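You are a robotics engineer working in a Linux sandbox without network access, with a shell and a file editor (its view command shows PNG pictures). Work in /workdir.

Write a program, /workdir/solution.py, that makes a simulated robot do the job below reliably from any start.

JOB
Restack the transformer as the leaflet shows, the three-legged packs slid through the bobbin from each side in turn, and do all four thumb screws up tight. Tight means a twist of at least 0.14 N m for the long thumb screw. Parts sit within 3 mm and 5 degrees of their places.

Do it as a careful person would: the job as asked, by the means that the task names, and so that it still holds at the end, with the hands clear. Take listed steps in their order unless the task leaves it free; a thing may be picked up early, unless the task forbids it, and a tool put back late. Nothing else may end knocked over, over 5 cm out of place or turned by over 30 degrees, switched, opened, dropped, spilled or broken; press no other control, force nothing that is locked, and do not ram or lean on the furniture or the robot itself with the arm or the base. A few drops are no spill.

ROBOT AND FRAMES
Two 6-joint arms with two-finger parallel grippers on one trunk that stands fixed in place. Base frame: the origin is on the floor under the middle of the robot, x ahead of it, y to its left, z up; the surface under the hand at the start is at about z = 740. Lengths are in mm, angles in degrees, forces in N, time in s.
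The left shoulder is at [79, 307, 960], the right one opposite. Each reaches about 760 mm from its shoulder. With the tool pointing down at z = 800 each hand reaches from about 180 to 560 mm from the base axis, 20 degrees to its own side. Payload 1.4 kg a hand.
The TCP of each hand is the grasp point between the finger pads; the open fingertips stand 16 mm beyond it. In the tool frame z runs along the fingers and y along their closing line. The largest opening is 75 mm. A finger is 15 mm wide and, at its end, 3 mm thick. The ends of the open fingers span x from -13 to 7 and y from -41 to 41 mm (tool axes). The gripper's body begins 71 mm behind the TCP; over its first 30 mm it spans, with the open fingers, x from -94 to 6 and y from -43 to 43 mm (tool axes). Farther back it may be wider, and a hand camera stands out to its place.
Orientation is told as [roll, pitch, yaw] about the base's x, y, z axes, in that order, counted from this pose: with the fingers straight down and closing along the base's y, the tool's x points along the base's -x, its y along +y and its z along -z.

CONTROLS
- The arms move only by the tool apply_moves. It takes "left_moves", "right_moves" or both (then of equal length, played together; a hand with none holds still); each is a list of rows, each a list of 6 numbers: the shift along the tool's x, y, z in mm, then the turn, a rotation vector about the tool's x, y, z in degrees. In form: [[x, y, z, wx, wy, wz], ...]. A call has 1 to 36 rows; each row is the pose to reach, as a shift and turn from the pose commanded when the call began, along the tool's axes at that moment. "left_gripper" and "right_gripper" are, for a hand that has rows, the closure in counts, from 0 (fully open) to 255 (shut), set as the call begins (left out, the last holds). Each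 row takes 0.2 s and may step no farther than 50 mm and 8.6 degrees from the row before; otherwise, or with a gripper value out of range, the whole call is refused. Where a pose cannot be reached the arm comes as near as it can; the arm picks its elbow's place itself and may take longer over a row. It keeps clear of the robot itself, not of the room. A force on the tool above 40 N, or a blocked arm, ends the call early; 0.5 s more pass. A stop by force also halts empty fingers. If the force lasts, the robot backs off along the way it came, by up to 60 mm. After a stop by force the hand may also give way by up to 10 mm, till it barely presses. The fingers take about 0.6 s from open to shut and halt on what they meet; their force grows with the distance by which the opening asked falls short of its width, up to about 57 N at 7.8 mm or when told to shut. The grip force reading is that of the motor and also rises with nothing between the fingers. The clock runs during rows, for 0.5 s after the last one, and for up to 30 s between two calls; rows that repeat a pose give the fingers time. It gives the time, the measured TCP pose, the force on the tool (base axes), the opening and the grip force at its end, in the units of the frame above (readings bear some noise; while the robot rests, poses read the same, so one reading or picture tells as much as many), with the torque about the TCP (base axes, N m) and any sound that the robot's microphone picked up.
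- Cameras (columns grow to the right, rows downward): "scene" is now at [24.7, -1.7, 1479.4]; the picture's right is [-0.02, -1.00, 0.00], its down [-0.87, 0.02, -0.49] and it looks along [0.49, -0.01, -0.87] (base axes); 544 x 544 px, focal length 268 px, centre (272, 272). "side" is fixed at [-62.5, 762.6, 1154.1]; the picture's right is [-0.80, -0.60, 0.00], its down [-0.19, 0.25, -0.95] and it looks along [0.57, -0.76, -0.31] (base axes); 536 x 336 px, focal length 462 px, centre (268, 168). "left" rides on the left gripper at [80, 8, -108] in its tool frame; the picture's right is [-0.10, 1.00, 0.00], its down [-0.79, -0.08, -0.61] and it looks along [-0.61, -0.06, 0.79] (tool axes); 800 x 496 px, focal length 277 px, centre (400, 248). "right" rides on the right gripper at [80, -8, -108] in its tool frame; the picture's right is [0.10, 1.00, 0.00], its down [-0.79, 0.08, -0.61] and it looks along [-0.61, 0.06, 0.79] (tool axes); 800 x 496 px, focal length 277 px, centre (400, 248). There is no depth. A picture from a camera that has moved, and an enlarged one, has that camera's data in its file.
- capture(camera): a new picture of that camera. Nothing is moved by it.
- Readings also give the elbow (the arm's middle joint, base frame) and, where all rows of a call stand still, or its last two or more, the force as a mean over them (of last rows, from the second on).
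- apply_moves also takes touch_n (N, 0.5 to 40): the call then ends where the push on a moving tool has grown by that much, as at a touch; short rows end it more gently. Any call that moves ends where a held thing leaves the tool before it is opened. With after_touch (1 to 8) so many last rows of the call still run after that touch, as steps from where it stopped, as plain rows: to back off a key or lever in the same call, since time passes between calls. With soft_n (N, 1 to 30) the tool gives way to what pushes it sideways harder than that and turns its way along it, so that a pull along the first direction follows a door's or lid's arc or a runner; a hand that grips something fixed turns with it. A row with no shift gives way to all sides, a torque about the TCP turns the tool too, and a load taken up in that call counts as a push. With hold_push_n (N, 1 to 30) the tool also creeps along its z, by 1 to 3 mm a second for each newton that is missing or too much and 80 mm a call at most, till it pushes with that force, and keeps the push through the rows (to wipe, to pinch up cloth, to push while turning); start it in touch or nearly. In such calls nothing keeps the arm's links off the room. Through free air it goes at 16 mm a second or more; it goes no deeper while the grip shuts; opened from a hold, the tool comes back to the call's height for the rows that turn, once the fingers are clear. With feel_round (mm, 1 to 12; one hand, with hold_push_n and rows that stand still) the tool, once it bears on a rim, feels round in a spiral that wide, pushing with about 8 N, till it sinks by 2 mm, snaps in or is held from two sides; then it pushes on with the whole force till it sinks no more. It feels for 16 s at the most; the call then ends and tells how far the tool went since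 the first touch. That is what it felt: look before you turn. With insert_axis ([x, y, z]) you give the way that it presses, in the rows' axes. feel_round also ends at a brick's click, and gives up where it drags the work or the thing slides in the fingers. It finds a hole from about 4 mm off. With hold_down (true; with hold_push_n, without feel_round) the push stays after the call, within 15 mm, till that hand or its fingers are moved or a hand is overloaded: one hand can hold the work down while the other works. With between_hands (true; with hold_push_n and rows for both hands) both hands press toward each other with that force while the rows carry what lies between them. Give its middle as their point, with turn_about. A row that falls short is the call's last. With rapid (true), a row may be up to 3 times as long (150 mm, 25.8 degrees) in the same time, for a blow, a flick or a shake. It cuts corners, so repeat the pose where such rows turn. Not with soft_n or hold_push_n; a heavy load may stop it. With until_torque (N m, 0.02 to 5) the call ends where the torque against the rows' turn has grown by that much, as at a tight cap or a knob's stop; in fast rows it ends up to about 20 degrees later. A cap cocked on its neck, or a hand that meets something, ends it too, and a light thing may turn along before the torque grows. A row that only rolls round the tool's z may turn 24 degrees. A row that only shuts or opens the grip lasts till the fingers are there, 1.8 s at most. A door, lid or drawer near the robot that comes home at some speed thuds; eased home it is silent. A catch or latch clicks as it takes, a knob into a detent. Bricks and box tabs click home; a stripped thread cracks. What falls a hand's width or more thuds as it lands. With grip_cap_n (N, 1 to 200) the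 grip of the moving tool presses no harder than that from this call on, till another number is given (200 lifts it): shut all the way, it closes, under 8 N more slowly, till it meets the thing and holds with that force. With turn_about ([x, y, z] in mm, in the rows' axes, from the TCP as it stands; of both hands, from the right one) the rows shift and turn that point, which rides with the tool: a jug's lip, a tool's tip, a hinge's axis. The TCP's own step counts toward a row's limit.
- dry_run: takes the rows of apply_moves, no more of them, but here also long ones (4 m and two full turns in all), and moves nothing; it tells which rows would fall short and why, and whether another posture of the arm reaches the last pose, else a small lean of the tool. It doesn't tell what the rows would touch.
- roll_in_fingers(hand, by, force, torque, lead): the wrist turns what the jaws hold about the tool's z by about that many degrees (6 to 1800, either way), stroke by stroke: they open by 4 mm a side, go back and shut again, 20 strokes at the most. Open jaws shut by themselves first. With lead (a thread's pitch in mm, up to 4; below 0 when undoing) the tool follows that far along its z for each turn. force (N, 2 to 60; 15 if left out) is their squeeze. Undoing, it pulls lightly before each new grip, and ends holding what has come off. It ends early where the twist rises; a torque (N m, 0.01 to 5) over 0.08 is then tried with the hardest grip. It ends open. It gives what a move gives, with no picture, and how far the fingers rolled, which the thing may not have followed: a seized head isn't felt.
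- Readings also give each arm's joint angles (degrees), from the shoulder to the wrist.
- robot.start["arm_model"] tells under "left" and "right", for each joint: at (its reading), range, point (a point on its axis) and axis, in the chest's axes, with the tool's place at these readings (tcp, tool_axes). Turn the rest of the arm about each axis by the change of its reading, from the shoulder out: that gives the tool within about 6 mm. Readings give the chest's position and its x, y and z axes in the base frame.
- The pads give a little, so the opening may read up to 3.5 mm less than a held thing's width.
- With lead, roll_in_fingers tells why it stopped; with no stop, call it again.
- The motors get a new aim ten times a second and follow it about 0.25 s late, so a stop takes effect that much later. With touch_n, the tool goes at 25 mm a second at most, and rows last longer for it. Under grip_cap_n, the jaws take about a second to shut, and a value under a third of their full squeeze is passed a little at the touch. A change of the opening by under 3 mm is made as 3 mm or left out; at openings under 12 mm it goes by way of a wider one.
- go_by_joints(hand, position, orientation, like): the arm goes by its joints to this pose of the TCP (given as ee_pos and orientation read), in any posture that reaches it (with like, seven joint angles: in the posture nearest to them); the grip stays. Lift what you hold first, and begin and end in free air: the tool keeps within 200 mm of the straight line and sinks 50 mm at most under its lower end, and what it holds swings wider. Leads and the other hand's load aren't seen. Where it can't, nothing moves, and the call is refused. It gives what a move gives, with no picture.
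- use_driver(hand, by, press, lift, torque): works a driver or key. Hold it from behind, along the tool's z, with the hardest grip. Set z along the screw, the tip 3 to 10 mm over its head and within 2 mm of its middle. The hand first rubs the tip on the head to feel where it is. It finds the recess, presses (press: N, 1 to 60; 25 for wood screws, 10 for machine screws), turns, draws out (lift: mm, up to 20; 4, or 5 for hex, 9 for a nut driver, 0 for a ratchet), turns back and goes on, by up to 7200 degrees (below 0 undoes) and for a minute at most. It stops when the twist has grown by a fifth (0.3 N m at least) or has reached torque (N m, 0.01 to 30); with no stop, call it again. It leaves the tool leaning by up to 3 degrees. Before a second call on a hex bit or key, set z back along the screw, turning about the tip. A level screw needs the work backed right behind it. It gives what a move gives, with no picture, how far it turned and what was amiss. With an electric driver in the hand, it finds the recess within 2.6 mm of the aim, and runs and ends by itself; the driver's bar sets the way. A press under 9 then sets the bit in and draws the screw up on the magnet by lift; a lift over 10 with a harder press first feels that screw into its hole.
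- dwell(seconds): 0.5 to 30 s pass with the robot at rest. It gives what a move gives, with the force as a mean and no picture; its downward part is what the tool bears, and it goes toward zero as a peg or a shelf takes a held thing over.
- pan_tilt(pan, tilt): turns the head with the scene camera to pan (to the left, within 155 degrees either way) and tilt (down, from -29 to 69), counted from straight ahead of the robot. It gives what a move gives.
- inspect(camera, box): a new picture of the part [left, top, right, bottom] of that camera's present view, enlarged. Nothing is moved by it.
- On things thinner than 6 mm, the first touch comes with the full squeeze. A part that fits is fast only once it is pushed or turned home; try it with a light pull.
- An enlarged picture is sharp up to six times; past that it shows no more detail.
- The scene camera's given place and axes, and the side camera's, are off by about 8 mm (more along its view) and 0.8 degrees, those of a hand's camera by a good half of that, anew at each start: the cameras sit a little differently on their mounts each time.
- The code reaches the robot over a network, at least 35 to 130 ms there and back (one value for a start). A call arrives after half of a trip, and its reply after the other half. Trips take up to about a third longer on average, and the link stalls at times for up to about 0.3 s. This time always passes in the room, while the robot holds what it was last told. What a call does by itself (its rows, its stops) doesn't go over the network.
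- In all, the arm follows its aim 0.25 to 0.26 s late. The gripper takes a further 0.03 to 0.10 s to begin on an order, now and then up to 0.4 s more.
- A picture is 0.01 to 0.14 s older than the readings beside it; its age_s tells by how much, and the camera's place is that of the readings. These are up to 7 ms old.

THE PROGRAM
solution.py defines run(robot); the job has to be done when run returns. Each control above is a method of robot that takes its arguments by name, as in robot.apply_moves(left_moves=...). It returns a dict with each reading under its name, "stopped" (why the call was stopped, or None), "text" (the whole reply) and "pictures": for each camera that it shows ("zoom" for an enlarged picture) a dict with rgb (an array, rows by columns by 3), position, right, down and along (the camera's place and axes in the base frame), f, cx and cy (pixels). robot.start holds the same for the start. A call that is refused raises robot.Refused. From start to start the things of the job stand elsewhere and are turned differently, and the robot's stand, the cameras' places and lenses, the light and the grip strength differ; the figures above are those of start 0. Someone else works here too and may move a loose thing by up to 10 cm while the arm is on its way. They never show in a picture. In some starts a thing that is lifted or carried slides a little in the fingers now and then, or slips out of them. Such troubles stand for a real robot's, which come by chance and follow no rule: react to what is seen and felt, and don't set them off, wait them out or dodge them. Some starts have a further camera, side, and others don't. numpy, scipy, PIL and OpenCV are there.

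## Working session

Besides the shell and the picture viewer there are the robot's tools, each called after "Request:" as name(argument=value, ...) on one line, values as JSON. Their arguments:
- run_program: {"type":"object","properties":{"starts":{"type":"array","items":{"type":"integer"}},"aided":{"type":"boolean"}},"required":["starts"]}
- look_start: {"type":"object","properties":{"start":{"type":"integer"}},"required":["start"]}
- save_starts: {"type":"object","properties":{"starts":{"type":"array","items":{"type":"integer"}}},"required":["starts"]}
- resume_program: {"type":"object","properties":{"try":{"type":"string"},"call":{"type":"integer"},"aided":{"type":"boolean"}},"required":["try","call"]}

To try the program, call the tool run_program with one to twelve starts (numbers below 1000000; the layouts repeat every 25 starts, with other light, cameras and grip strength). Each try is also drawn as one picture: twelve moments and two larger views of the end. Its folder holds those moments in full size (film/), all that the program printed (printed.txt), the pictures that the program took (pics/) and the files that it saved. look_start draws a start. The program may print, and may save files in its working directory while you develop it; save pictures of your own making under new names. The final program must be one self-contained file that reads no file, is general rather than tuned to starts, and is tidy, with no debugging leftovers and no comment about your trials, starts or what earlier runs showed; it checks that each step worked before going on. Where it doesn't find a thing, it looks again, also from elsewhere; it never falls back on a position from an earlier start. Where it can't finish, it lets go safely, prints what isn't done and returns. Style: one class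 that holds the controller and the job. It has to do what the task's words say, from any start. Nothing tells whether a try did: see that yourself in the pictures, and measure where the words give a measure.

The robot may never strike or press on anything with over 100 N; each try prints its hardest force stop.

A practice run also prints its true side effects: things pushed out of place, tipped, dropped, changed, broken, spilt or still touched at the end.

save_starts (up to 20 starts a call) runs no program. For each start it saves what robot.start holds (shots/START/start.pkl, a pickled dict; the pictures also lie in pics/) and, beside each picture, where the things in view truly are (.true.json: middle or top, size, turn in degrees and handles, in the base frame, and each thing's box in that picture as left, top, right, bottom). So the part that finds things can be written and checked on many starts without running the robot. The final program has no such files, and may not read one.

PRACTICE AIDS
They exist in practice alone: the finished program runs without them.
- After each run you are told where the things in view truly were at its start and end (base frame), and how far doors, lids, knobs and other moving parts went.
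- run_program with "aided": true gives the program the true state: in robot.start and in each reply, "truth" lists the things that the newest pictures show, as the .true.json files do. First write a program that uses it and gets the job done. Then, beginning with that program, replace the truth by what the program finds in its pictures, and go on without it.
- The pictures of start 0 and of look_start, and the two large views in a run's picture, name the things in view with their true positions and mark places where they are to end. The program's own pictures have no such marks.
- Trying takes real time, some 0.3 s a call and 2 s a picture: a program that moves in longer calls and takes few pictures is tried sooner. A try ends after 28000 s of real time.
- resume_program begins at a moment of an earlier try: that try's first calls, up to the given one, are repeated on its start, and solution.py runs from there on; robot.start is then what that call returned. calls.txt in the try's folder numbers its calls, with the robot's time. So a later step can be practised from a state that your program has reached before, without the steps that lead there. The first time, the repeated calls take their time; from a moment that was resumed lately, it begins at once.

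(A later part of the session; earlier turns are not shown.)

```bash
cd /workdir && sed -n 1,250p src/job.py
```

```text
class Restacker:
    """The controller of the two arms, and the job of restacking the transformer."""

    def __init__(self, robot):
        self.robot, self.reply = robot, robot.start
        pictures = robot.start["pictures"]
        self.command = {h: read_pose(self.reply, h) for h in SIDE}
        self.in_step = {h: False for h in SIDE}
        self.mounts = {h: inv(self.command[h]) @ camera_pose(pictures[h]) for h in SIDE}
        self.lenses = {c: make_view(pictures[c], ORIGIN) for c in ("left", "right", "scene")}
        self.scene_pose = ORIGIN
        self.foot_guess = pose(None, [460, 30, TABLE_HEIGHT - TABLE_Z])
        self.errors = np.zeros(len(ERROR_SPREAD))
        self.sightings = {h: [] for h in SIDE}
        self.finger_fits = {}
        self.fix = {h: ORIGIN for h in SIDE}
        self.slack = {h: np.zeros(6) for h in SIDE}
        self.play = {h: 0.0 for h in SIDE}
        self.things, self.ghosts, self.rails, self.board, self.work = [], [], [], ORIGIN, FOOT
        self.held, self.retreat = None, None

    # ------------------------------------------------------------ where the hands truly are
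    def own_errors(self, hand, errors=None):
        """Joint offsets (6), the camera mount's error (6) and the sag of the joints that bear weight (4)."""
        errors = self.errors if errors is None else errors
        return errors[6:22] if hand == "left" else errors[22:38]

    def foot_pose(self, errors=None):
        return twisted(self.foot_guess, (self.errors if errors is None else errors)[:6])

    def mount(self, hand, errors=None):
        return twisted(self.mounts[hand], self.own_errors(hand, errors)[6:12])

    def joint_errors(self, hand, q, errors=None):
        own, a = self.own_errors(hand, errors), np.radians(q)
        forearm, wrist = a[..., 1] + a[..., 2] - 0.24, a[..., 1] + a[..., 2] + a[..., 3]
        load = np.stack([np.sin(a[..., 1]) - 0.7, np.sin(forearm) - 0.9, np.sin(wrist), np.cos(a[..., 4])], -1)
        offsets = np.zeros(np.shape(q)) + own[:6]
        offsets[..., 1:5] += own[12:16] * load
        return offsets

    def modelled(self, hand, q, errors=None):
        """The tool's pose in the work's frame at these joint readings."""
        return inv(self.foot_pose(errors)) @ forward(hand, q + self.joint_errors(hand, q, errors))

    def joints(self, hand):
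        """The joint readings, the first with its gear's play taken up."""
        return inverse(hand, read_pose(self.reply, hand)) + [self.play[hand], 0, 0, 0, 0, 0]

    def tool_pose(self, hand):
        return self.fix[hand] @ self.modelled(hand, self.joints(hand))

    def joints_for(self, hand, T):
        q = inverse(hand, self.foot_pose() @ inv(self.fix[hand]) @ T)
        return q - self.joint_errors(hand, q)

    def opening(self, hand):
        return self.reply[hand + "_opening"]

    def calibrate(self):
        """Solves for the arms' and cameras' errors from all sightings of the foot and of the fingers."""
        def misses(errors):
            out = [errors / ERROR_SPREAD]
            for hand, seen in self.sightings.items():
                if seen:
                    T = self.modelled(hand, np.array([s["q"] for s in seen]), errors) @ self.mount(hand, errors)
                    T = T @ np.array([s["foot"] for s in seen])
                    out.append(np.einsum("nij,nj->ni", np.array([s["weight"] for s in seen]), np.c_[T[:, :3, 3], rotvec(T)]).ravel())
                if hand in self.finger_fits:
                    tool_in_camera, weight = self.finger_fits[hand]
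                    out.append(weight @ twist(self.mount(hand, errors) @ tool_in_camera, ORIGIN))
            return np.concatenate(out)

        for step in range(3):
            r = misses(self.errors)
            J = np.array([misses(self.errors + 1e-3 * e) - r for e in np.eye(len(self.errors))]).T / 1e-3
            w = np.ones(len(r)) if step == 0 else 1 / np.sqrt(1 + (r / 2) ** 2)
            w[:len(self.errors)] = 1
            self.errors = self.errors - np.linalg.solve(J.T @ (J * w[:, None]), J.T @ (w * r))
        self.fix = {h: ORIGIN for h in SIDE}

    def add_sighting(self, hand, view, fit):
        q = self.joints(hand)
        T = self.modelled(hand, q + np.vstack([np.zeros(6), np.diag(JOINT_PLAY)]))
        T = T[1:] @ inv(T[0])
        play = np.c_[T[:, :3, 3], rotvec(T)]
        spread = np.linalg.inv(fit["info"]) + play.T @ play + np.diag([0.15, 0.15, 0.15, 0.05, 0.05, 0.05]) ** 2
        self.sightings[hand].append({"q": q, "foot": inv(view["T"]) @ fit["T"], "weight": np.linalg.cholesky(np.linalg.inv(spread)).T})
        self.calibrate()

    # ------------------------------------------------------------ motion
    def send(self, hand, angles, **options):
        """Plays rows of joint commands; tells whether all of them were played."""
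        commands, link, speed = [self.command[hand]], self.joints(hand)[0], 0.0
        for q in np.clip(angles, LIMITS[:, 0] + 2, LIMITS[:, 1]):
            start, end = commands[-1], forward(hand, q)
            d = twist(end, start)
            n = int(max(np.linalg.norm(d[:3]) / 49, np.linalg.norm(d[3:]) / 8.55) / (3 if options.get("rapid") else 1)) + 1
            commands += [between(start, end, k / n) for k in range(1, n + 1)]
            moved = np.clip(link, q[0] - LAG[0], q[0] + LAG[0]) - link
            link, speed = link + moved, moved if abs(moved) > 0.01 else speed
        link += 2 * BACKLASH * np.sign(speed) * np.clip(2 * abs(speed) - 0.8, 0, 1)
        for i in range(1, len(commands), 36):
            back = inv(self.command[hand])
            rows = [[float(v) for v in twist(back @ T, ORIGIN)] for T in commands[i:i + 36]]
            self.reply = self.robot.apply_moves(**{hand + "_moves": rows}, **options)
            self.command[hand] = commands[i:i + 36][-1]
            if self.reply["stopped"] or "out of reach" in self.reply["text"]:
                log('STOP', self.reply["stopped"], self.reply["text"][-200:])  #D
                self.command[hand], self.in_step[hand], self.play[hand] = read_pose(self.reply, hand), False, 0.0
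                return False
        self.play[hand] = float(np.clip(link - inverse(hand, read_pose(self.reply, hand))[0], -BACKLASH, BACKLASH))
        return True

    def follow(self, hand, path, **options):
        """Leads the joints through the readings, each commanded ahead by as much as friction holds it back."""
        if (path[-1] < LIMITS[:, 0] + 2).any() or (path[-1] > LIMITS[:, 1]).any():
            raise RuntimeError("a pose is out of the %s arm's reach" % hand)
        angles, q = [], self.joints(hand)
        lead = np.clip(inverse(hand, self.command[hand]) - self.slack[hand] - q, -LAG, LAG)
        for goal in path:
            lead, q = np.clip(lead + 10 * (goal - q), -LAG, LAG), goal
            angles.append(q + lead + self.slack[hand])
        return self.send(hand, angles, **options)

    def glide(self, hand, *poses, step=12.0, **options):
        """Moves the tool through the poses on straight lines."""
        path = [self.tool_pose(hand)]
        for end in poses:
            start = path[-1]
            d = twist(end, start)
            n = int(max(np.linalg.norm(d[:3]) / step, np.linalg.norm(d[3:]) / 8)) + 1
            path += [between(start, end, k / n) for k in range(1, n + 1)]
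        if not self.follow(hand, self.joints_for(hand, np.array(path[1:])), **options):
            raise RuntimeError("the %s arm was stopped: %s" % (hand, self.reply["stopped"]))

    def resume_step(self, hand):
        """Gives the arm an absolute command, so that the commanded pose is known again."""
        if not self.in_step[hand]:
            T = read_pose(self.reply, hand)
            try:
                self.reply = self.robot.go_by_joints(hand=hand, position=self.reply[hand + "_ee_pos"],
                                                     orientation=self.reply[hand + "_orientation"])
            except self.robot.Refused:
                log('REFUSED resume')  #D
                return
            self.command[hand], self.in_step[hand] = T, True

    def swing(self, hand, *joint_goals):
        """Moves the joints evenly through the given readings."""
        path = [self.joints(hand)]
        for goal in joint_goals:
            T = forward(hand, np.linspace(path[-1], goal, 21))
            shift = np.linalg.norm(np.diff(T[:, :3, 3], axis=0), axis=1).max()
            angle = np.linalg.norm(rotvec(T[1:] @ np.linalg.inv(T[:-1])), axis=1).max()
            n = int(20 * max(shift / (30 if self.holds(hand) else 45), angle / 8.2)) + 1
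            path += list(np.linspace(path[-1], goal, n + 1)[1:])
        self.slack[hand] = np.zeros(6)
        if not self.follow(hand, path[1:] + path[-1:]):
            raise RuntimeError("the %s arm was stopped: %s" % (hand, self.reply["stopped"]))

    def miss(self, hand, T, marks):
        """How far, along each axis, the tool's marks are at the most from where T puts them."""
        return np.abs(move(T, marks) - move(self.tool_pose(hand), marks)).max(0)

    def learn(self, hand, T):
        """Corrects the later commands by the miss of a move to T; a small miss is mostly chance."""
        size = np.linalg.norm(twist(T, self.tool_pose(hand))) ** 2
        change = 0.8 * size / (size + 0.6) * (self.joints_for(hand, T) - self.joints(hand))
        self.slack[hand] = np.clip(self.slack[hand] + change, -SLACK_LIMIT, SLACK_LIMIT)

    def approach(self, hand, T, run_up, tolerance, marks=FINGER_MARKS, tries=4):
        """Comes to a pose from one side, anew till the tool's marks rest within the tolerance; tells whether they do."""
        start = shifted(T, run_up)
        for attempt in range(tries):
            self.glide(hand, start, start, between(start, T, 0.4), between(start, T, 0.75), T)
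            trace(self, hand, T, attempt)  #D
            self.learn(hand, T)
            if (self.miss(hand, T, marks) < tolerance).all():
                return True
        return False

    def jaws(self, hand, opening, rows=None, **options):
        """Opens or shuts the fingers, the joints commanded to where they rest."""
        rows = rows or 1 + int(abs(opening - self.opening(hand)) / 25)
        self.send(hand, [self.joints(hand) + self.slack[hand]] * rows, **closure(hand, opening), **options)
        return self.opening(hand)

    # ------------------------------------------------------------ room to move
    def holds(self, hand):
        return self.held is not None and self.held["hand"] == hand

    def hand_items(self, hand, T=None):
        """The hand's shape and that of its load, with their poses."""
        T = self.tool_pose(hand) if T is None else T
        load = [(self.held["kind"], T @ self.held["grip"])] if self.holds(hand) else []
        return [(hand_shape(round(self.opening(hand))), T)] + load

    def arm_points(self, hand, q):
        links = move(inv(self.foot_pose()), forward(hand, q, links=True))
        return np.vstack([np.linspace(a, b, 6) for a, b in zip(links[1:], links[2:])])

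    def arm_solids(self, hand, T):
        """The solids of the hand, its fingers near shut, and of its arm, with the tool at T."""
        links = [(corners + p, planes - np.outer(planes[:, :3] @ p, [0, 0, 0, 1]))
                 for p in self.arm_points(hand, self.joints_for(hand, T)) for corners, planes in LINK["solids"]]
        return moved_solids(T, hand_shape(HEAD_WIDTH)["solids"]) + links

    def pose_of(self, thing):
        return self.tool_pose(thing["hand"]) @ thing["grip"] if thing is self.held else thing["T"]

    def items(self, *without):
        return [(t["kind"], self.pose_of(t)) for t in self.things if not any(t is other for other in without)]

    def surroundings(self, hand=None, without=None):
        """All that a hand must keep off, the other arm too if the hand is named; the floors count a little lower than they are."""
        items = [(model, lifted(self.board, -1.0)) for model in (ROOM, FIXTURE)] + [(self.work, ORIGIN), (MAST, inv(self.foot_pose()))]
        items += self.rails + self.items(without, self.held)
        if hand:
            other = OTHER[hand]
            items += self.hand_items(other) + [(LINK, pose(None, p)) for p in self.arm_points(other, self.joints(other))]
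        return bulk(items)

    def room_at(self, hand, body, T, world, far=15.0):
        """The clearance of the hand and the arm with the tool at T."""
        arm = gap(self.arm_points(hand, self.joints_for(hand, T)), world, 45 + far) - 45
        return min(clearance(body, T, world, far), arm)

    def route(self, hand, goal, margin):
        """Joint goals that lead to the goal's readings over all obstacles."""
        world, body = self.surroundings(hand), bulk(self.hand_items(hand, ORIGIN))
        ends = [self.joints(hand), goal]
        poses = [self.fix[hand] @ self.modelled(hand, q) for q in ends]
        needs = [min(margin, clearance(body, T, world, margin) - 1.5) for T in poses]
        best = None
        for height, inward in ((-99, 0), (50, 0), (80, 0), (110, 0), (140, 30), (180, 60), (220, 120)):
            path = list(ends)
            for k, T in enumerate(poses):
                if T[2, 3] < height - 10:
                    back = unit(np.r_[move(inv(self.foot_pose()), [60, 300 * SIDE[hand], 0])[:2] - T[:2, 3], 0])
                    via = self.joints_for(hand, shifted(T, inward * back + [0, 0, height - T[2, 3]]))
                    path.insert(len(path) - 1, np.clip(via, LIMITS[:, 0] + [4, 4, 20, 4, 4, 4], LIMITS[:, 1] - 4))
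            steps = np.vstack([np.linspace(a, b, int(np.abs(b - a).max() / 4 + np.abs(b - a)[:3].max() / 2) + 2) for a, b in zip(path, path[1:])])
            worst = margin
            for q, T in zip(steps, self.fix[hand] @ self.modelled(hand, steps)):
                need = min([margin] + [n + 0.15 * np.linalg.norm(twist(T, end)) for n, end in zip(needs, poses)])
                worst = min(worst, clearance(body, T, world, margin) - need, gap(self.arm_points(hand, q), world, 60) - 45)
                if best and worst < best[0]:
```

```bash
cd /workdir && sed -n 251,490p src/job.py
```

```text
                    break
            if best is None or worst > best[0]:
                best = worst, path[1:]
            if worst >= 0:
                break
        if best[0] < -0.7 * margin:
            raise RuntimeError("no free way for the %s hand" % hand)
        return best[1]

    def travel(self, hand, T, margin=15.0):
        self.resume_step(hand)
        if np.linalg.norm(twist(T, self.tool_pose(hand))) > 90:
            self.fix[hand] = ORIGIN
        self.swing(hand, *self.route(hand, self.joints_for(hand, T), margin))
        trace(self, hand, T, -1)  #D

    def park(self, hand):
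        rest = inv(self.foot_pose()) @ tool(20 * SIDE[hand], 0, 0, [250, 520 * SIDE[hand], 1000])
        if np.linalg.norm(twist(rest, self.tool_pose(hand))) > 40:
            self.travel(hand, rest, 25)

    # ------------------------------------------------------------ looking
    def cover(self, camera):
        """The solids of the hands that may stand in a camera's way."""
        return [s for hand in SIDE for model, T in self.hand_items(hand)[:1]
                for s in moved_solids(T, model["solids"][:9] if hand == camera else model["solids"])]

    def eye(self, camera):
        return self.scene_pose if camera == "scene" else self.tool_pose(camera) @ self.mount(camera)

    def picture(self, camera, points, margin=8.0):
        """A view of the camera, enlarged to hold the points and margin mm round them."""
        lens = dict(self.lenses[camera], T=self.eye(camera))
        full = np.array(lens["rgb"].shape[1::-1])
        uv, depth = project(lens, points)
        pad = margin * lens["f"] / max(depth.mean(), 50)
        low, high = np.clip(uv.min(0) - pad, 0, full), np.clip(uv.max(0) + pad, 0, full)
        size = full * np.clip(((high - low) / full).max(), 1 / 6, 1)
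        corner = np.clip((low + high - size) / 2, 0, full - size)
        reply = self.robot.inspect(camera=camera, box=[int(v) for v in np.r_[corner, corner + size]])
        return make_view(reply["pictures"]["zoom"], lens["T"], self.cover(camera))

    def overview(self):
        """Enlarged tiles of the scene camera over the whole board, joined into one view."""
        uv = project(dict(self.lenses["scene"], T=self.scene_pose), move(self.board, [(x, y, BOARD_Z) for x in (-205, 215) for y in (-490, 490)]))[0]
        low, high = np.clip(uv.min(0), 0, 544), np.clip(uv.max(0), 0, 544)
        counts = np.ceil((high - low) / 105).astype(int)
        size = int(((high - low) / counts).max())
        left, top = np.clip((low + high - counts * size) / 2, 0, 544 - counts * size).astype(int).tolist()
        tiles = [[self.robot.inspect(camera="scene", box=[u, v, u + size, v + size])["pictures"]["zoom"]
                  for u in range(left, left + counts[0] * size, size)] for v in range(top, top + counts[1] * size, size)]
        whole = dict(tiles[0][0], rgb=np.vstack([np.hstack([tile["rgb"] for tile in row]) for row in tiles]))
        return make_view(whole, self.scene_pose, self.cover("scene"))

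    def viewpoints(self, hand, target, distances, heights=(35, 50, 65, 80)):
        """Reachable tool poses from which the hand's camera looks at the target past its fingers."""
        poses = []
        for height in heights:
            for heading in range(0, 360, 20):
                towards = turn("z", heading) @ turn("y", height)
                for spin in (0, 45, -45, 90, -90):
                    R = towards @ turn("x", spin) @ turn("y", -76) @ DOWN
                    poses += [pose(R, target - d * towards[:, 0] - R @ self.mount(hand)[:3, 3]) for d in distances]
        poses = np.array(poses)
        q = self.joints_for(hand, poses)
        return poses[reserve(q) > 6], q[reserve(q) > 6]

    def viewpoint(self, hand, points, cost, distances=(190, 240), blockers=(), margin=20.0, heights=(35, 50, 65, 80)):
        """The cheapest free pose for a look at the points; cost takes the sight line's direction and the joint angles."""
        target = points.mean(0)
        world, body = self.surroundings(hand), bulk(self.hand_items(hand, ORIGIN))
        poses, q = self.viewpoints(hand, target, distances, heights)
        eyes = (poses @ self.mount(hand))[:, :3, 3]
        costs = np.array([cost(unit(target - eye), angles) + np.linalg.norm(target - eye) / 200 for eye, angles in zip(eyes, q)])
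        best, choice = np.inf, None
        for i in np.argsort(costs):
            if costs[i] >= best:
                break
            total = costs[i] + 8 * hidden(points, eyes[i], in_line(blockers, eyes[i], target, 50)).mean()
            if total < best and self.room_at(hand, body, poses[i], world, margin) > margin - 0.01:
                best, choice = total, poses[i]
        return choice

    def part_solids(self, *without):
        return [s for model, T in self.items(*without) for s in moved_solids(T, model["solids"])]

    def fixed_solids(self):
        return self.work["solids"] + moved_solids(self.board, RACK_SHAPE["solids"])

    def known_solids(self, without=None):
        return self.fixed_solids() + self.part_solids(without)

    def fit_foot(self, view, radius):
        """Where the foot shows in the view, at most radius mm from where it should."""
        view = crop(view, ORIGIN[:3, 3], 130, self.part_solids())
        spread = np.array([0.5, 0.5, 0.5, 0.12, 0.12, 0.15]) * radius
        guesses = [ORIGIN]
        if radius > 12:
            guesses = [pose(turn("z", yaw), step * unit(view["T"][:3, 3])) for yaw in (-6, -3, 0, 3, 6) for step in (-12, 0, 12)]
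        starts = search(self.work, guesses, view, radius, grain=1.0 if radius > 12 else 0.6, keep=3 if radius > 12 else 1)
        reaches = (3, 2, 1.5, 1, 0.6, 0.4, 0.3) if radius > 5 else (1.5, 1, 0.6, 0.4, 0.3)
        fits = [refine(self.work, T, [view], spread, ORIGIN, reaches) for T in starts + ([ORIGIN] if radius < 12 else [])]
        return max(fits, key=lambda fit: fit["match"], default={"match": 0.0, "T": ORIGIN})

    def anchor(self, hand, view, T):
        """Corrects the hand's pose, and the view's, by the pose T at which the work was seen."""
        self.fix[hand] = inv(T) @ self.fix[hand]
        view["T"], view["cover"] = self.eye(hand), self.cover(hand)

    def find_foot(self):
        """Finds the foot with the scene camera, which sets the work's frame."""
        for pan, tilt in ((0, 58), (12, 52), (-12, 64)):
            self.reply = self.robot.pan_tilt(pan=pan, tilt=tilt)
            picture = self.robot.capture(camera="scene")["pictures"]["scene"]
            camera = camera_pose(picture)
            whole = make_view(picture, camera)
            for uv in blobs(whole, "blue", 110, self.foot_guess[:3, 3])[:4]:
                place = on_level(whole, uv, TABLE_HEIGHT - TABLE_Z + PLATE_Z) - [0, 0, PLATE_Z]
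                self.scene_pose = inv(pose(None, place)) @ camera
                view = dict(self.picture("scene", FOOT["points"], 45), cover=[])
                starts = search(FOOT, [pose(turn("z", yaw)) for yaw in range(-12, 13, 4)], view, 35, grain=1.0)
                fit = max((refine(FOOT, T, [view], (20, 20, 20, 0.6, 0.6, 2), None, (3, 2, 1.5, 1, 0.6, 0.4)) for T in starts),
                          key=lambda item: item["match"], default={"match": 0.0})
                log('foot', place, fit["match"])  #D
                if fit["match"] > 0.55:
                    self.scene_pose = inv(fit["T"]) @ self.scene_pose
                    middle = project(whole, place + fit["T"][:3, 3])[0]
                    self.foot_guess = pose(turn("z", rotvec(fit["T"])[2]), on_level(whole, middle, place[2]))
                    return
        raise RuntimeError("the transformer's foot was not found")

    def survey(self):
        """Looks over the whole board with the scene camera, the arms out of the way."""
        for hand in SIDE:
            self.park(hand)
        view = self.overview()
        fixture = joined([(self.work, ORIGIN), (FIXTURE, self.board)])
        fit = refine(fixture, ORIGIN, [dict(view, cover=view["cover"] + self.part_solids(), cache={})], (2, 2, 4, 0.6, 0.6, 0.6), None, (5, 3, 2, 1.2, 0.8))
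        log('survey', fit["match"], twist(fit["T"], ORIGIN))  #D
        if fit["match"] > 0.4:
            view["T"] = self.scene_pose = inv(fit["T"]) @ self.scene_pose
        self.notice(view, 6, KINDS)

    def refit(self, thing, view, radius, spread=(6, 6, 3, 5, 5, 8), level=True):
        """The part's fit near its known pose."""
        T = thing["T"]
        guesses = [pose(turn("z", yaw) @ T[:3, :3], T[:3, 3]) for yaw in ((-7, 0, 7) if radius > 6 else (0,))]
        return fit_part(thing["kind"], guesses, crop(view, T[:3, 3], 75 + radius, self.known_solids(thing)), radius, spread, level, keep=2)

    def in_view(self, thing, view):
        """The share of the part that the view should show."""
        points = move(thing["T"], thing["kind"]["points"][::4])
        uv, depth = project(view, points)
        inside = (depth > 20) & (uv > 0).all(1) & (uv < view["rgb"].shape[1::-1]).all(1)
        blockers = in_line(view["cover"] + self.known_solids(thing), view["T"][:3, 3], thing["T"][:3, 3], 65)
        return float((inside & ~hidden(points, view["T"][:3, 3], blockers)).mean())

    def notice(self, view, radius, kinds):
        """Brings the list of loose parts up to date with a view."""
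        for thing in [t for t in self.things if not t["placed"] and t is not self.held]:
            share = self.in_view(thing, view)
            if share > 0.45:
                fit = self.refit(thing, view, radius)
                log('  refit', thing["kind"]["name"], round(share, 2), round(fit["score"], 2), twist(fit.get("T", thing["T"]), thing["T"]))  #D
                if fit["score"] > LIKELY:
                    thing["T"] = right_way_up(thing["kind"], fit["T"])
                elif share > 0.75:
                    self.things = [t for t in self.things if t is not thing]
        for kind in kinds:
            if self.work is STACK and kind["rails"]:
                continue
            missing = kind["count"] - sum(t["kind"] is kind for t in self.things)
            known = self.known_solids() + moved_solids(self.board, ROOM["solids"][1:])
            fits = find_parts(kind, view, known, missing + bool(self.ghosts), self.board) if missing > 0 else []
            for fit in [f for f in fits if f["score"] > SURE or all(np.linalg.norm(f["T"][:3, 3] - p) > 8 for p in self.ghosts)][:missing]:
                log('  found', kind["name"], round(fit["score"], 2), twist(fit["T"], ORIGIN))  #D
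                self.things.append({"kind": kind, "T": right_way_up(kind, fit["T"]), "placed": False})
        keep(self, view, 'notice')  #D

    def calibrate_fingers(self, hand):
        """Finds the fingers in their own camera's pictures, at two openings."""
        T, known = ORIGIN, np.diag(1 / np.array([6, 6, 8, 0.7, 0.7, 0.7]) ** 2)
        for opening in (40, 75):
            outline = finger_outline(self.jaws(hand, opening, 4))
            view = self.picture(hand, move(self.tool_pose(hand), outline["points"]), 14)
            view["T"], view["cover"] = self.mount(hand), []
            starts = [T]
            if opening < 75:
                starts = search(outline, [pose(None, step * unit(view["T"][:3, 3])) for step in (-10, -5, 0, 5, 10)], view, 14, keep=4)
            fit = max((refine(outline, start, [view], known, T, (2.5, 1.6, 1, 0.6, 0.4, 0.3)) for start in starts), key=lambda item: item["match"])
            log(hand, 'fingers', round(fit["match"], 2), twist(fit["T"], ORIGIN))  #D
            if fit["match"] < 0.45:
                return
            T, known = fit["T"], fit["info"]
        spread = np.linalg.inv(known) + np.diag([0.1, 0.1, 0.1, 0.2, 0.1, 0.1]) ** 2
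        self.finger_fits[hand] = inv(self.mount(hand)) @ T, np.linalg.cholesky(np.linalg.inv(spread)).T
        self.calibrate()

    def calibrate_arm(self, hand):
        """Looks at the foot from several postures, each as unlike the earlier ones as can be."""
        tried, frame = [], np.array([(x, y, 0.0) for x in (-30, 0, 30) for y in (-25, 0, 25)])

        def cost(direction, q):
            if not tried:
                return np.abs(q[3:] - [45, 90, 0]).sum() / 40 + abs(direction[2] + 0.85)
            strain = np.maximum(np.abs(q[3:] - [50, 90, 0]) - [45, 40, 100], 0).sum()
            return (strain - min(np.linalg.norm((q - other) * [2, 2, 1, 1, 1.3, 0.5]) for other in tried)) / 25

        while len(self.sightings[hand]) < 5 and len(tried) < 9:
            first = len(self.sightings[hand]) < 2
            T = self.viewpoint(hand, frame, cost, (240,) if first else (200,), self.part_solids(), 45 if first else 25, (50, 65, 80))
            if T is None:
                break
            self.travel(hand, T, 40 if first else 25)
            tried.append(self.joints(hand))
            if hand not in self.finger_fits:
                self.calibrate_fingers(hand)
            view = self.picture(hand, FOOT["points"], 30 if first else 10)
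            fit = self.fit_foot(view, 35 if first else 14)
            log(hand, 'sight', round(fit["match"], 2), twist(fit["T"], ORIGIN), tried[-1].round())  #D
            if fit["match"] > 0.55:
                self.add_sighting(hand, view, fit)
        if len(self.sightings[hand]) < 3:
            raise RuntimeError("the %s hand's camera doesn't find the foot" % hand)
        self.park(hand)

    def set_up(self):
        for hand in SIDE:
            self.park(hand)
        self.find_foot()
        self.survey()
        self.rails = [(t["kind"]["rails"], pose(turn("z", bearing(t["T"][:3, 0])), (*t["T"][:2, 3], BOARD_Z + 11)))
                      for t in self.things if t["kind"]["rails"]]
        for hand in SIDE:
            self.calibrate_arm(hand)
```

```bash
cd /workdir && sed -n 1,260p src/job2.py
```

```text
    # ------------------------------------------------------------ planning a grip
    def place_costs(self, hand, places, step):
        """The cost of each tool pose (step's poses by grips) for letting go; without end where the arm doesn't reach."""
        at_goal, at_entry = self.joints_for(hand, places), self.joints_for(hand, shifted(places, step["entry"] + [0, 0, 10]))
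        costs = strain(at_goal) + step["costs"][:, None] - 0.7 * places[..., :3, 0] @ step["outward"]
        costs += 0.6 * (1 + places[..., 2, 2]) + np.abs(at_goal[..., 4] - 90) / 60
        if step["watched"]:
            costs += 9 * np.maximum(SIDE[hand] * places[..., 1, 2] + 0.55, 0) + 12 * np.maximum(np.abs(places[..., 2, 2]) - 0.35, 0)
        return np.where(np.minimum(reserve(at_goal), reserve(at_entry)) > 4, costs, np.inf)

    def plan(self, thing, T, step, hands=tuple(SIDE), near=None):
        """The cheapest way to take the part from T to one of the step's poses, or None."""
        x, y, _ = (inv(self.board) @ T)[:3, 3]
        cornered = thing["kind"] is SCREW and not step["watched"] and x > RACK[0] and RACK[2] - 35 < y < RACK[3] + 35
        picks, widths, costs = grip_options(thing["kind"], T, cornered)
        goals, world, options = step["poses"], self.surroundings(without=thing), []
        if near is not None:
            costs = costs + [np.linalg.norm(twist(P, near)) / 25 for P in picks]
        for hand in hands if len(picks) and len(goals) else ():
            q = self.joints_for(hand, picks)
            able = np.flatnonzero(np.minimum(reserve(q), reserve(self.joints_for(hand, shifted(picks, 40 * way_out(picks)))) + 3) > (2 if cornered else 4))
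            total = (costs + strain(q))[able] + self.place_costs(hand, goals[:, None] @ (inv(T) @ picks[able]), step) - SIDE[hand] * T[1, 3] / 800
            options += [(total[g, i], hand, able[i], g) for g, i in np.argwhere(np.isfinite(total))]

        @lru_cache(maxsize=None)
        def at_pick(hand, i):
            rooms = []
            for spare in (12, 6):
                opening = min(int(widths[i]) + spare, 75)
                room = min(self.room_at(hand, hand_bulk(opening), shifted(picks[i], d * way_out(picks[i])), world, 6) for d in (0, 14, 34))
                rooms.append((0.4 * (6 - room) + (12 - spare) / 6 if room > 1.2 else np.inf, opening))
            return min(rooms)[0] + 1.5 * self.screened(hand, picks[i], thing["kind"], T), min(rooms)[1]

        best = None
        for cost, hand, i, g in sorted(options, key=lambda option: option[0]):
            if best and cost >= best["cost"] - 0.3:
                break
            cost += at_pick(hand, i)[0]
            if cost < (best["cost"] if best else np.inf):
                room = self.room_to_place(hand, goals[g] @ inv(T) @ picks[i], widths[i], step, world)
                if room > 1.0 and (not best or cost + 0.4 * (6 - room) < best["cost"]):
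                    best = {"cost": cost + 0.4 * (6 - room), "hand": hand, "pick": picks[i], "opening": at_pick(hand, i)[1],
                            "width": widths[i], "goal": goals[g]}
        return best

    def screened(self, hand, pick, kind, T):
        """The share of a part at T that the rack or the work hides from the hand's camera over its grip."""
        eye = (shifted(pick, 30 * way_out(pick)) @ self.mount(hand))[:3, 3]
        return hidden(move(T, kind["points"][::4]), eye, self.fixed_solids()).mean()

    def room_to_place(self, hand, T, width, step, world):
        """The hand's clearance as it lets go at T; none if it hides from the scene camera what that has to watch."""
        if step["watched"]:
            shank = step["poses"][0, :3, 3] - [(0, 0, depth) for depth in (40, 30, 20, 10)]
            if hidden(shank, self.scene_pose[:3, 3], self.arm_solids(hand, shifted(T, step["entry"]))).any():
                return 0.0
        room = self.room_at(hand, hand_bulk(min(int(width) + 7, 75)), T, world, 6)
        for opening, pose_ in ((int(width), T), (int(width), shifted(T, step["entry"])), (min(int(width) + 7, 75), shifted(T, 20 * way_out(T)))):
            if room > 0:
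                room = min(room, self.room_at(hand, hand_bulk(opening), pose_, world, 6))
        return room

    def goal_for(self, step):
        """The step's cheapest pose for the part as it is held, or None."""
        hand, world = self.held["hand"], self.surroundings()
        places = step["poses"] @ inv(self.held["grip"])
        costs = self.place_costs(hand, places[:, None], step)[:, 0]
        for g in np.argsort(costs)[:np.isfinite(costs).sum()]:
            if self.room_to_place(hand, places[g], self.held["width"], step, world) > 0.5:
                return step["poses"][g]
        return None

    def free_spots(self, thing):
        """Clear places on the board within easy reach, one for each hand."""
        taken = bulk([(self.work, ORIGIN), (RACK_SHAPE, self.board)] + self.rails + self.items(thing))["points"][:, :2]
        spots = move(self.board, [(x, y, 0) for x in range(-125, 106, 15) for y in range(-345, 346, 15)])[:, :2]
        room = np.array([np.linalg.norm(taken - spot, axis=1).min() for spot in spots])
        middles = [move(inv(self.foot_pose()), [380, 60 * SIDE[hand], TABLE_HEIGHT])[:2] for hand in SIDE]
        return [spots[np.argmin(np.linalg.norm(spots - middle, axis=1) + 12 * np.maximum(58 - room, 0))] for middle in middles]

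    def step_aside(self, thing, rests, then=None):
        """A move that lays the part on the board; each pose is priced by the move that is to follow from there."""
        kind, poses, costs = thing["kind"], [], []
        for spot in self.free_spots(thing):
            for R in [turn("z", yaw) @ rest for rest in rests for yaw in range(0, kind["period"], 30)]:
                T = laid_down(kind, R, spot, self.board)
                plan = self.plan(thing, T, then) if then else {"cost": 0.0}
                if plan:
                    poses += [T @ twin for twin in twins_of(kind)]
                    costs += [plan["cost"]] * len(twins_of(kind))
        return {"kind": kind, "poses": np.array(poses), "costs": np.array(costs), "entry": np.array([0, 0, 14.0]), "outward": np.zeros(3), "watched": False}

    def choose(self, step):
        """The part to take next, its move and the plan for that: the step itself, or else a move aside that makes the step easy."""
        kind = step["kind"]
        if not self.loose(kind):
            self.search_for(kind)
        options, aside = [], step
        for rests in (None, kind["rests"][:1], kind["rests"]):
            if rests:
                aside = self.step_aside(self.loose(kind)[0], rests, aside)
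            plans = [(t, aside, self.plan(t, t["T"], aside)) for t in self.loose(kind)]
            options += [(plan["cost"] + (move_ is not step) + t.get("failures", 0), t, move_, plan) for t, move_, plan in plans if plan]
            log('  options', [round(o[0], 1) for o in options])  #D
            if options and (rests or min(option[0] for option in options) < 6):
                return min(options, key=lambda option: option[0])[1:]
        for thing in self.loose(kind):
            hand = self.nearer_hand(thing["T"][:3, 3])
            if not (self.view_from_above(hand, move(thing["T"], kind["points"][::4])) and self.look_at(hand, thing, 12)):
                self.look_for(hand, thing)
        raise RuntimeError("no hand can take a %s" % kind["name"])

    def nearer_hand(self, point):
        return "left" if move(self.foot_pose(), point)[1] > 0 else "right"

    def loose(self, kind):
        return [t for t in self.things if t["kind"] is kind and not t["placed"]]

    def placed(self, kind):
        return [t for t in self.things if t["kind"] is kind and t["placed"]]

    def search_for(self, kind):
        """Looks for a missing part, with the scene camera and then with the hands' cameras."""
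        self.survey()
        for spot in [(150, -220), (110, 0), (0, 0), (120, 220), (0, -380), (0, 380), (-130, -150), (-130, 150), (0, -200), (0, 200)]:
            if self.loose(kind):
                return
            points = move(self.board, [(spot[0] + x, spot[1] + y, BOARD_Z + 2) for x in (-20, 0, 20) for y in (-60, 0, 60)])
            hand = self.nearer_hand(points[4])
            if self.view_from_above(hand, points):
                self.notice(self.picture(hand, points, 70), 10, [kind])
        if not self.loose(kind):
            raise RuntimeError("a %s is nowhere to be seen" % kind["name"])

    # ------------------------------------------------------------ taking a part
    def look_at(self, hand, thing, radius):
        """Measures a lying part, and its neighbours, with the hand's camera; tells whether it is there, or hidden as it should be."""
        kind = thing["kind"]
        view = self.picture(hand, move(thing["T"], kind["points"]), 12 + 2 * radius)
        screened = self.in_view(thing, view) < 0.3
        if radius > 5 or screened:
            fit = refine(joined([(self.work, ORIGIN), (FIXTURE, self.board)]), ORIGIN, [dict(view, cover=view["cover"] + self.part_solids(), cache={})],
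                         (2.5, 2.5, 2.5, 0.15, 0.15, 0.15), None, (4, 3, 2, 1.2, 0.8))
            log('  fixture', round(fit["match"], 2), fit["count"], twist(fit["T"], ORIGIN))  #D
            if fit["match"] > 0.42:
                self.anchor(hand, view, fit["T"])
        if screened:
            keep(self, view, 'screened')  #D
            return True
        fit = self.refit(thing, view, radius, (4, 4, 3, 6, 6, 8))
        log('  look', kind["name"], round(fit["score"], 2), fit["count"], twist(fit.get("T", thing["T"]), thing["T"]))  #D
        if fit["score"] < (LIKELY if radius > 5 else LIKELY - 0.08):
            keep(self, view, 'lost')  #D
            return False
        height = height_over_floor(kind, fit["T"], self.board)
        height -= RAIL_HEIGHT if kind["rails"] and height > RAIL_HEIGHT / 2 else 0
        height = height if height < 5 else 0.0
        self.anchor(hand, view, lifted(ORIGIN, height))
        thing["T"] = right_way_up(kind, lifted(fit["T"], -height))
        for other in self.things if radius > 5 else ():
            if other is not thing and not other["placed"] and self.in_view(other, view) > 0.6:
                fit = self.refit(other, view, 6)
                if fit["score"] > SURE:
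                    other["T"] = right_way_up(other["kind"], fit["T"])
        keep(self, view, 'look')  #D
        return True

    def view_from_above(self, hand, points):
        """Brings the hand's camera to where it sees the points from above; tells whether there is such a place."""
        T = self.viewpoint(hand, points, lambda direction, q: strain(q) + 3 * direction[2], (190, 240), self.fixed_solids(), 30, (50, 65, 80, 90))
        if T is not None:
            self.park(OTHER[hand])
            self.travel(hand, T, 25)
        return T is not None

    def pick(self, thing, step, plan):
        """Takes the part, looking again on the way down; gives the plan as carried out, or None."""
        hand, kind = plan["hand"], thing["kind"]
        self.park(OTHER[hand])
        if self.screened(hand, plan["pick"], kind, thing["T"]) > 0.4 and self.view_from_above(hand, move(thing["T"], kind["points"][::4])):
            if not self.look_at(hand, thing, 12):
                return self.look_for(hand, thing)
            plan = self.plan(thing, thing["T"], step, (hand,), plan["pick"])
            if plan is None:
                return None
        self.travel(hand, shifted(plan["pick"], 42 * way_out(plan["pick"])))
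        self.jaws(hand, plan["opening"])
        for height, radius in ((42, 12), (16, 4)):
            if radius < 5:
                self.approach(hand, shifted(plan["pick"], height * way_out(plan["pick"])), 8 * way_out(plan["pick"]), 2.5, tries=2)
            if not self.look_at(hand, thing, radius):
                self.withdraw(hand)
                return self.look_for(hand, thing)
            earlier, plan = plan, self.plan(thing, thing["T"], step, (hand,), plan["pick"])
            if plan is None or np.linalg.norm(twist(plan["pick"], earlier["pick"])) > (25 if radius > 5 else 12):
                return self.withdraw(hand)
            if plan["opening"] != earlier["opening"]:
                self.jaws(hand, plan["opening"])
        if not self.grasp(hand, thing, plan["pick"], plan["width"], plan["opening"]):
            return None
        self.glide(hand, shifted(plan["pick"], 35 * way_out(plan["pick"])), step=8)
        self.measure_grip(self.picture(hand, move(self.pose_of(thing), kind["points"]), 12))
        return plan

    def grasp(self, hand, thing, T, width, opening):
        """Brings the open fingers to T and shuts them on the part; tells whether they hold it."""
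        self.approach(hand, T, 7 * way_out(T), (1.3, 1.3, 0.8), FINGER_MARKS[:2] * [1, 0.4, 1])
        log('  at pick', twist(self.tool_pose(hand), T))  #D
        grip = inv(T) @ thing["T"]
        grip[[0, 2], 3] = (inv(self.tool_pose(hand)) @ thing["T"])[[0, 2], 3]
        if thing["kind"] is SCREW and width == HEAD_HEIGHT:
            grip[:3, :3] = from_rotvec(np.degrees(np.cross(grip[:3, 2], [0, np.sign(grip[1, 2]), 0]))) @ grip[:3, :3]
        self.jaws(hand, 0, 7, grip_cap_n=thing["kind"]["force"])
        log('  gripped', self.opening(hand), self.reply[hand + "_grip_force"])  #D
        if not self.has_width(hand, width):
            self.jaws(hand, opening, 3)
            self.withdraw(hand)
            return False
        thing.update(hand=hand, grip=grip, width=width, match=0.0, placed=False)
        self.held = thing
        return True

    def has_width(self, hand, width):
        return max(width - 4, 0.25) < self.opening(hand) < width + 2.5

    def withdraw(self, hand, height=35):
        self.resume_step(hand)
        T = self.tool_pose(hand)
        self.glide(hand, shifted(T, height * way_out(T)), step=10)

    def look_for(self, hand, thing):
        """Forgets a part that is not where it was, and looks round for it."""
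        self.things = [t for t in self.things if t is not thing]
        self.ghosts.append(thing["T"][:3, 3])
        self.notice(self.picture(hand, thing["T"][None, :3, 3], 130), 8, [thing["kind"]])

    def measure_grip(self, view):
        """Fits the held part in the view, also if it has slid in the fingers."""
        thing, kind = self.held, self.held["kind"]
        hand, T = thing["hand"], self.pose_of(thing)
        P = self.tool_pose(hand)
        views = [crop(view, T[:3, 3], 90, self.known_solids(thing))]
        axes = np.kron(np.eye(2), P[:3, :3].T)
        loose = axes.T @ np.diag(1 / np.array([4, 1, 4, 2, kind["pivot"], 2]) ** 2) @ axes
        fit = refine(kind, T, views, 16 * loose, None, (1.0, 0.6, 0.4, 0.3))
        if fit["match"] < 0.9 * thing["match"] or not thing["match"]:
            pivots = [P @ grip for grip in pivoted(thing["grip"], 18 if kind["pivot"] > 2 else 0)]
            need = evidence(fit) + (0.06 if thing["match"] else -0.02) * fit["count"]
            for start in [T] + search(kind, pivots, views[0], 9):
                wide = refine(kind, start, views, loose, None, (2.5, 1.6, 1.0, 0.6, 0.4, 0.3))
                if evidence(wide) > need:
                    fit = polish(kind, wide, views, loose, T)
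                    need = evidence(fit)
        log('  grip', round(fit["match"], 2), fit["count"], twist(inv(P) @ fit["T"], thing["grip"]))  #D
        if fit["match"] > 0.4:
            thing["grip"], thing["match"] = inv(P) @ fit["T"], fit["match"]

    # ------------------------------------------------------------ putting a part in its place
    def sight_work(self, hand, radius):
```

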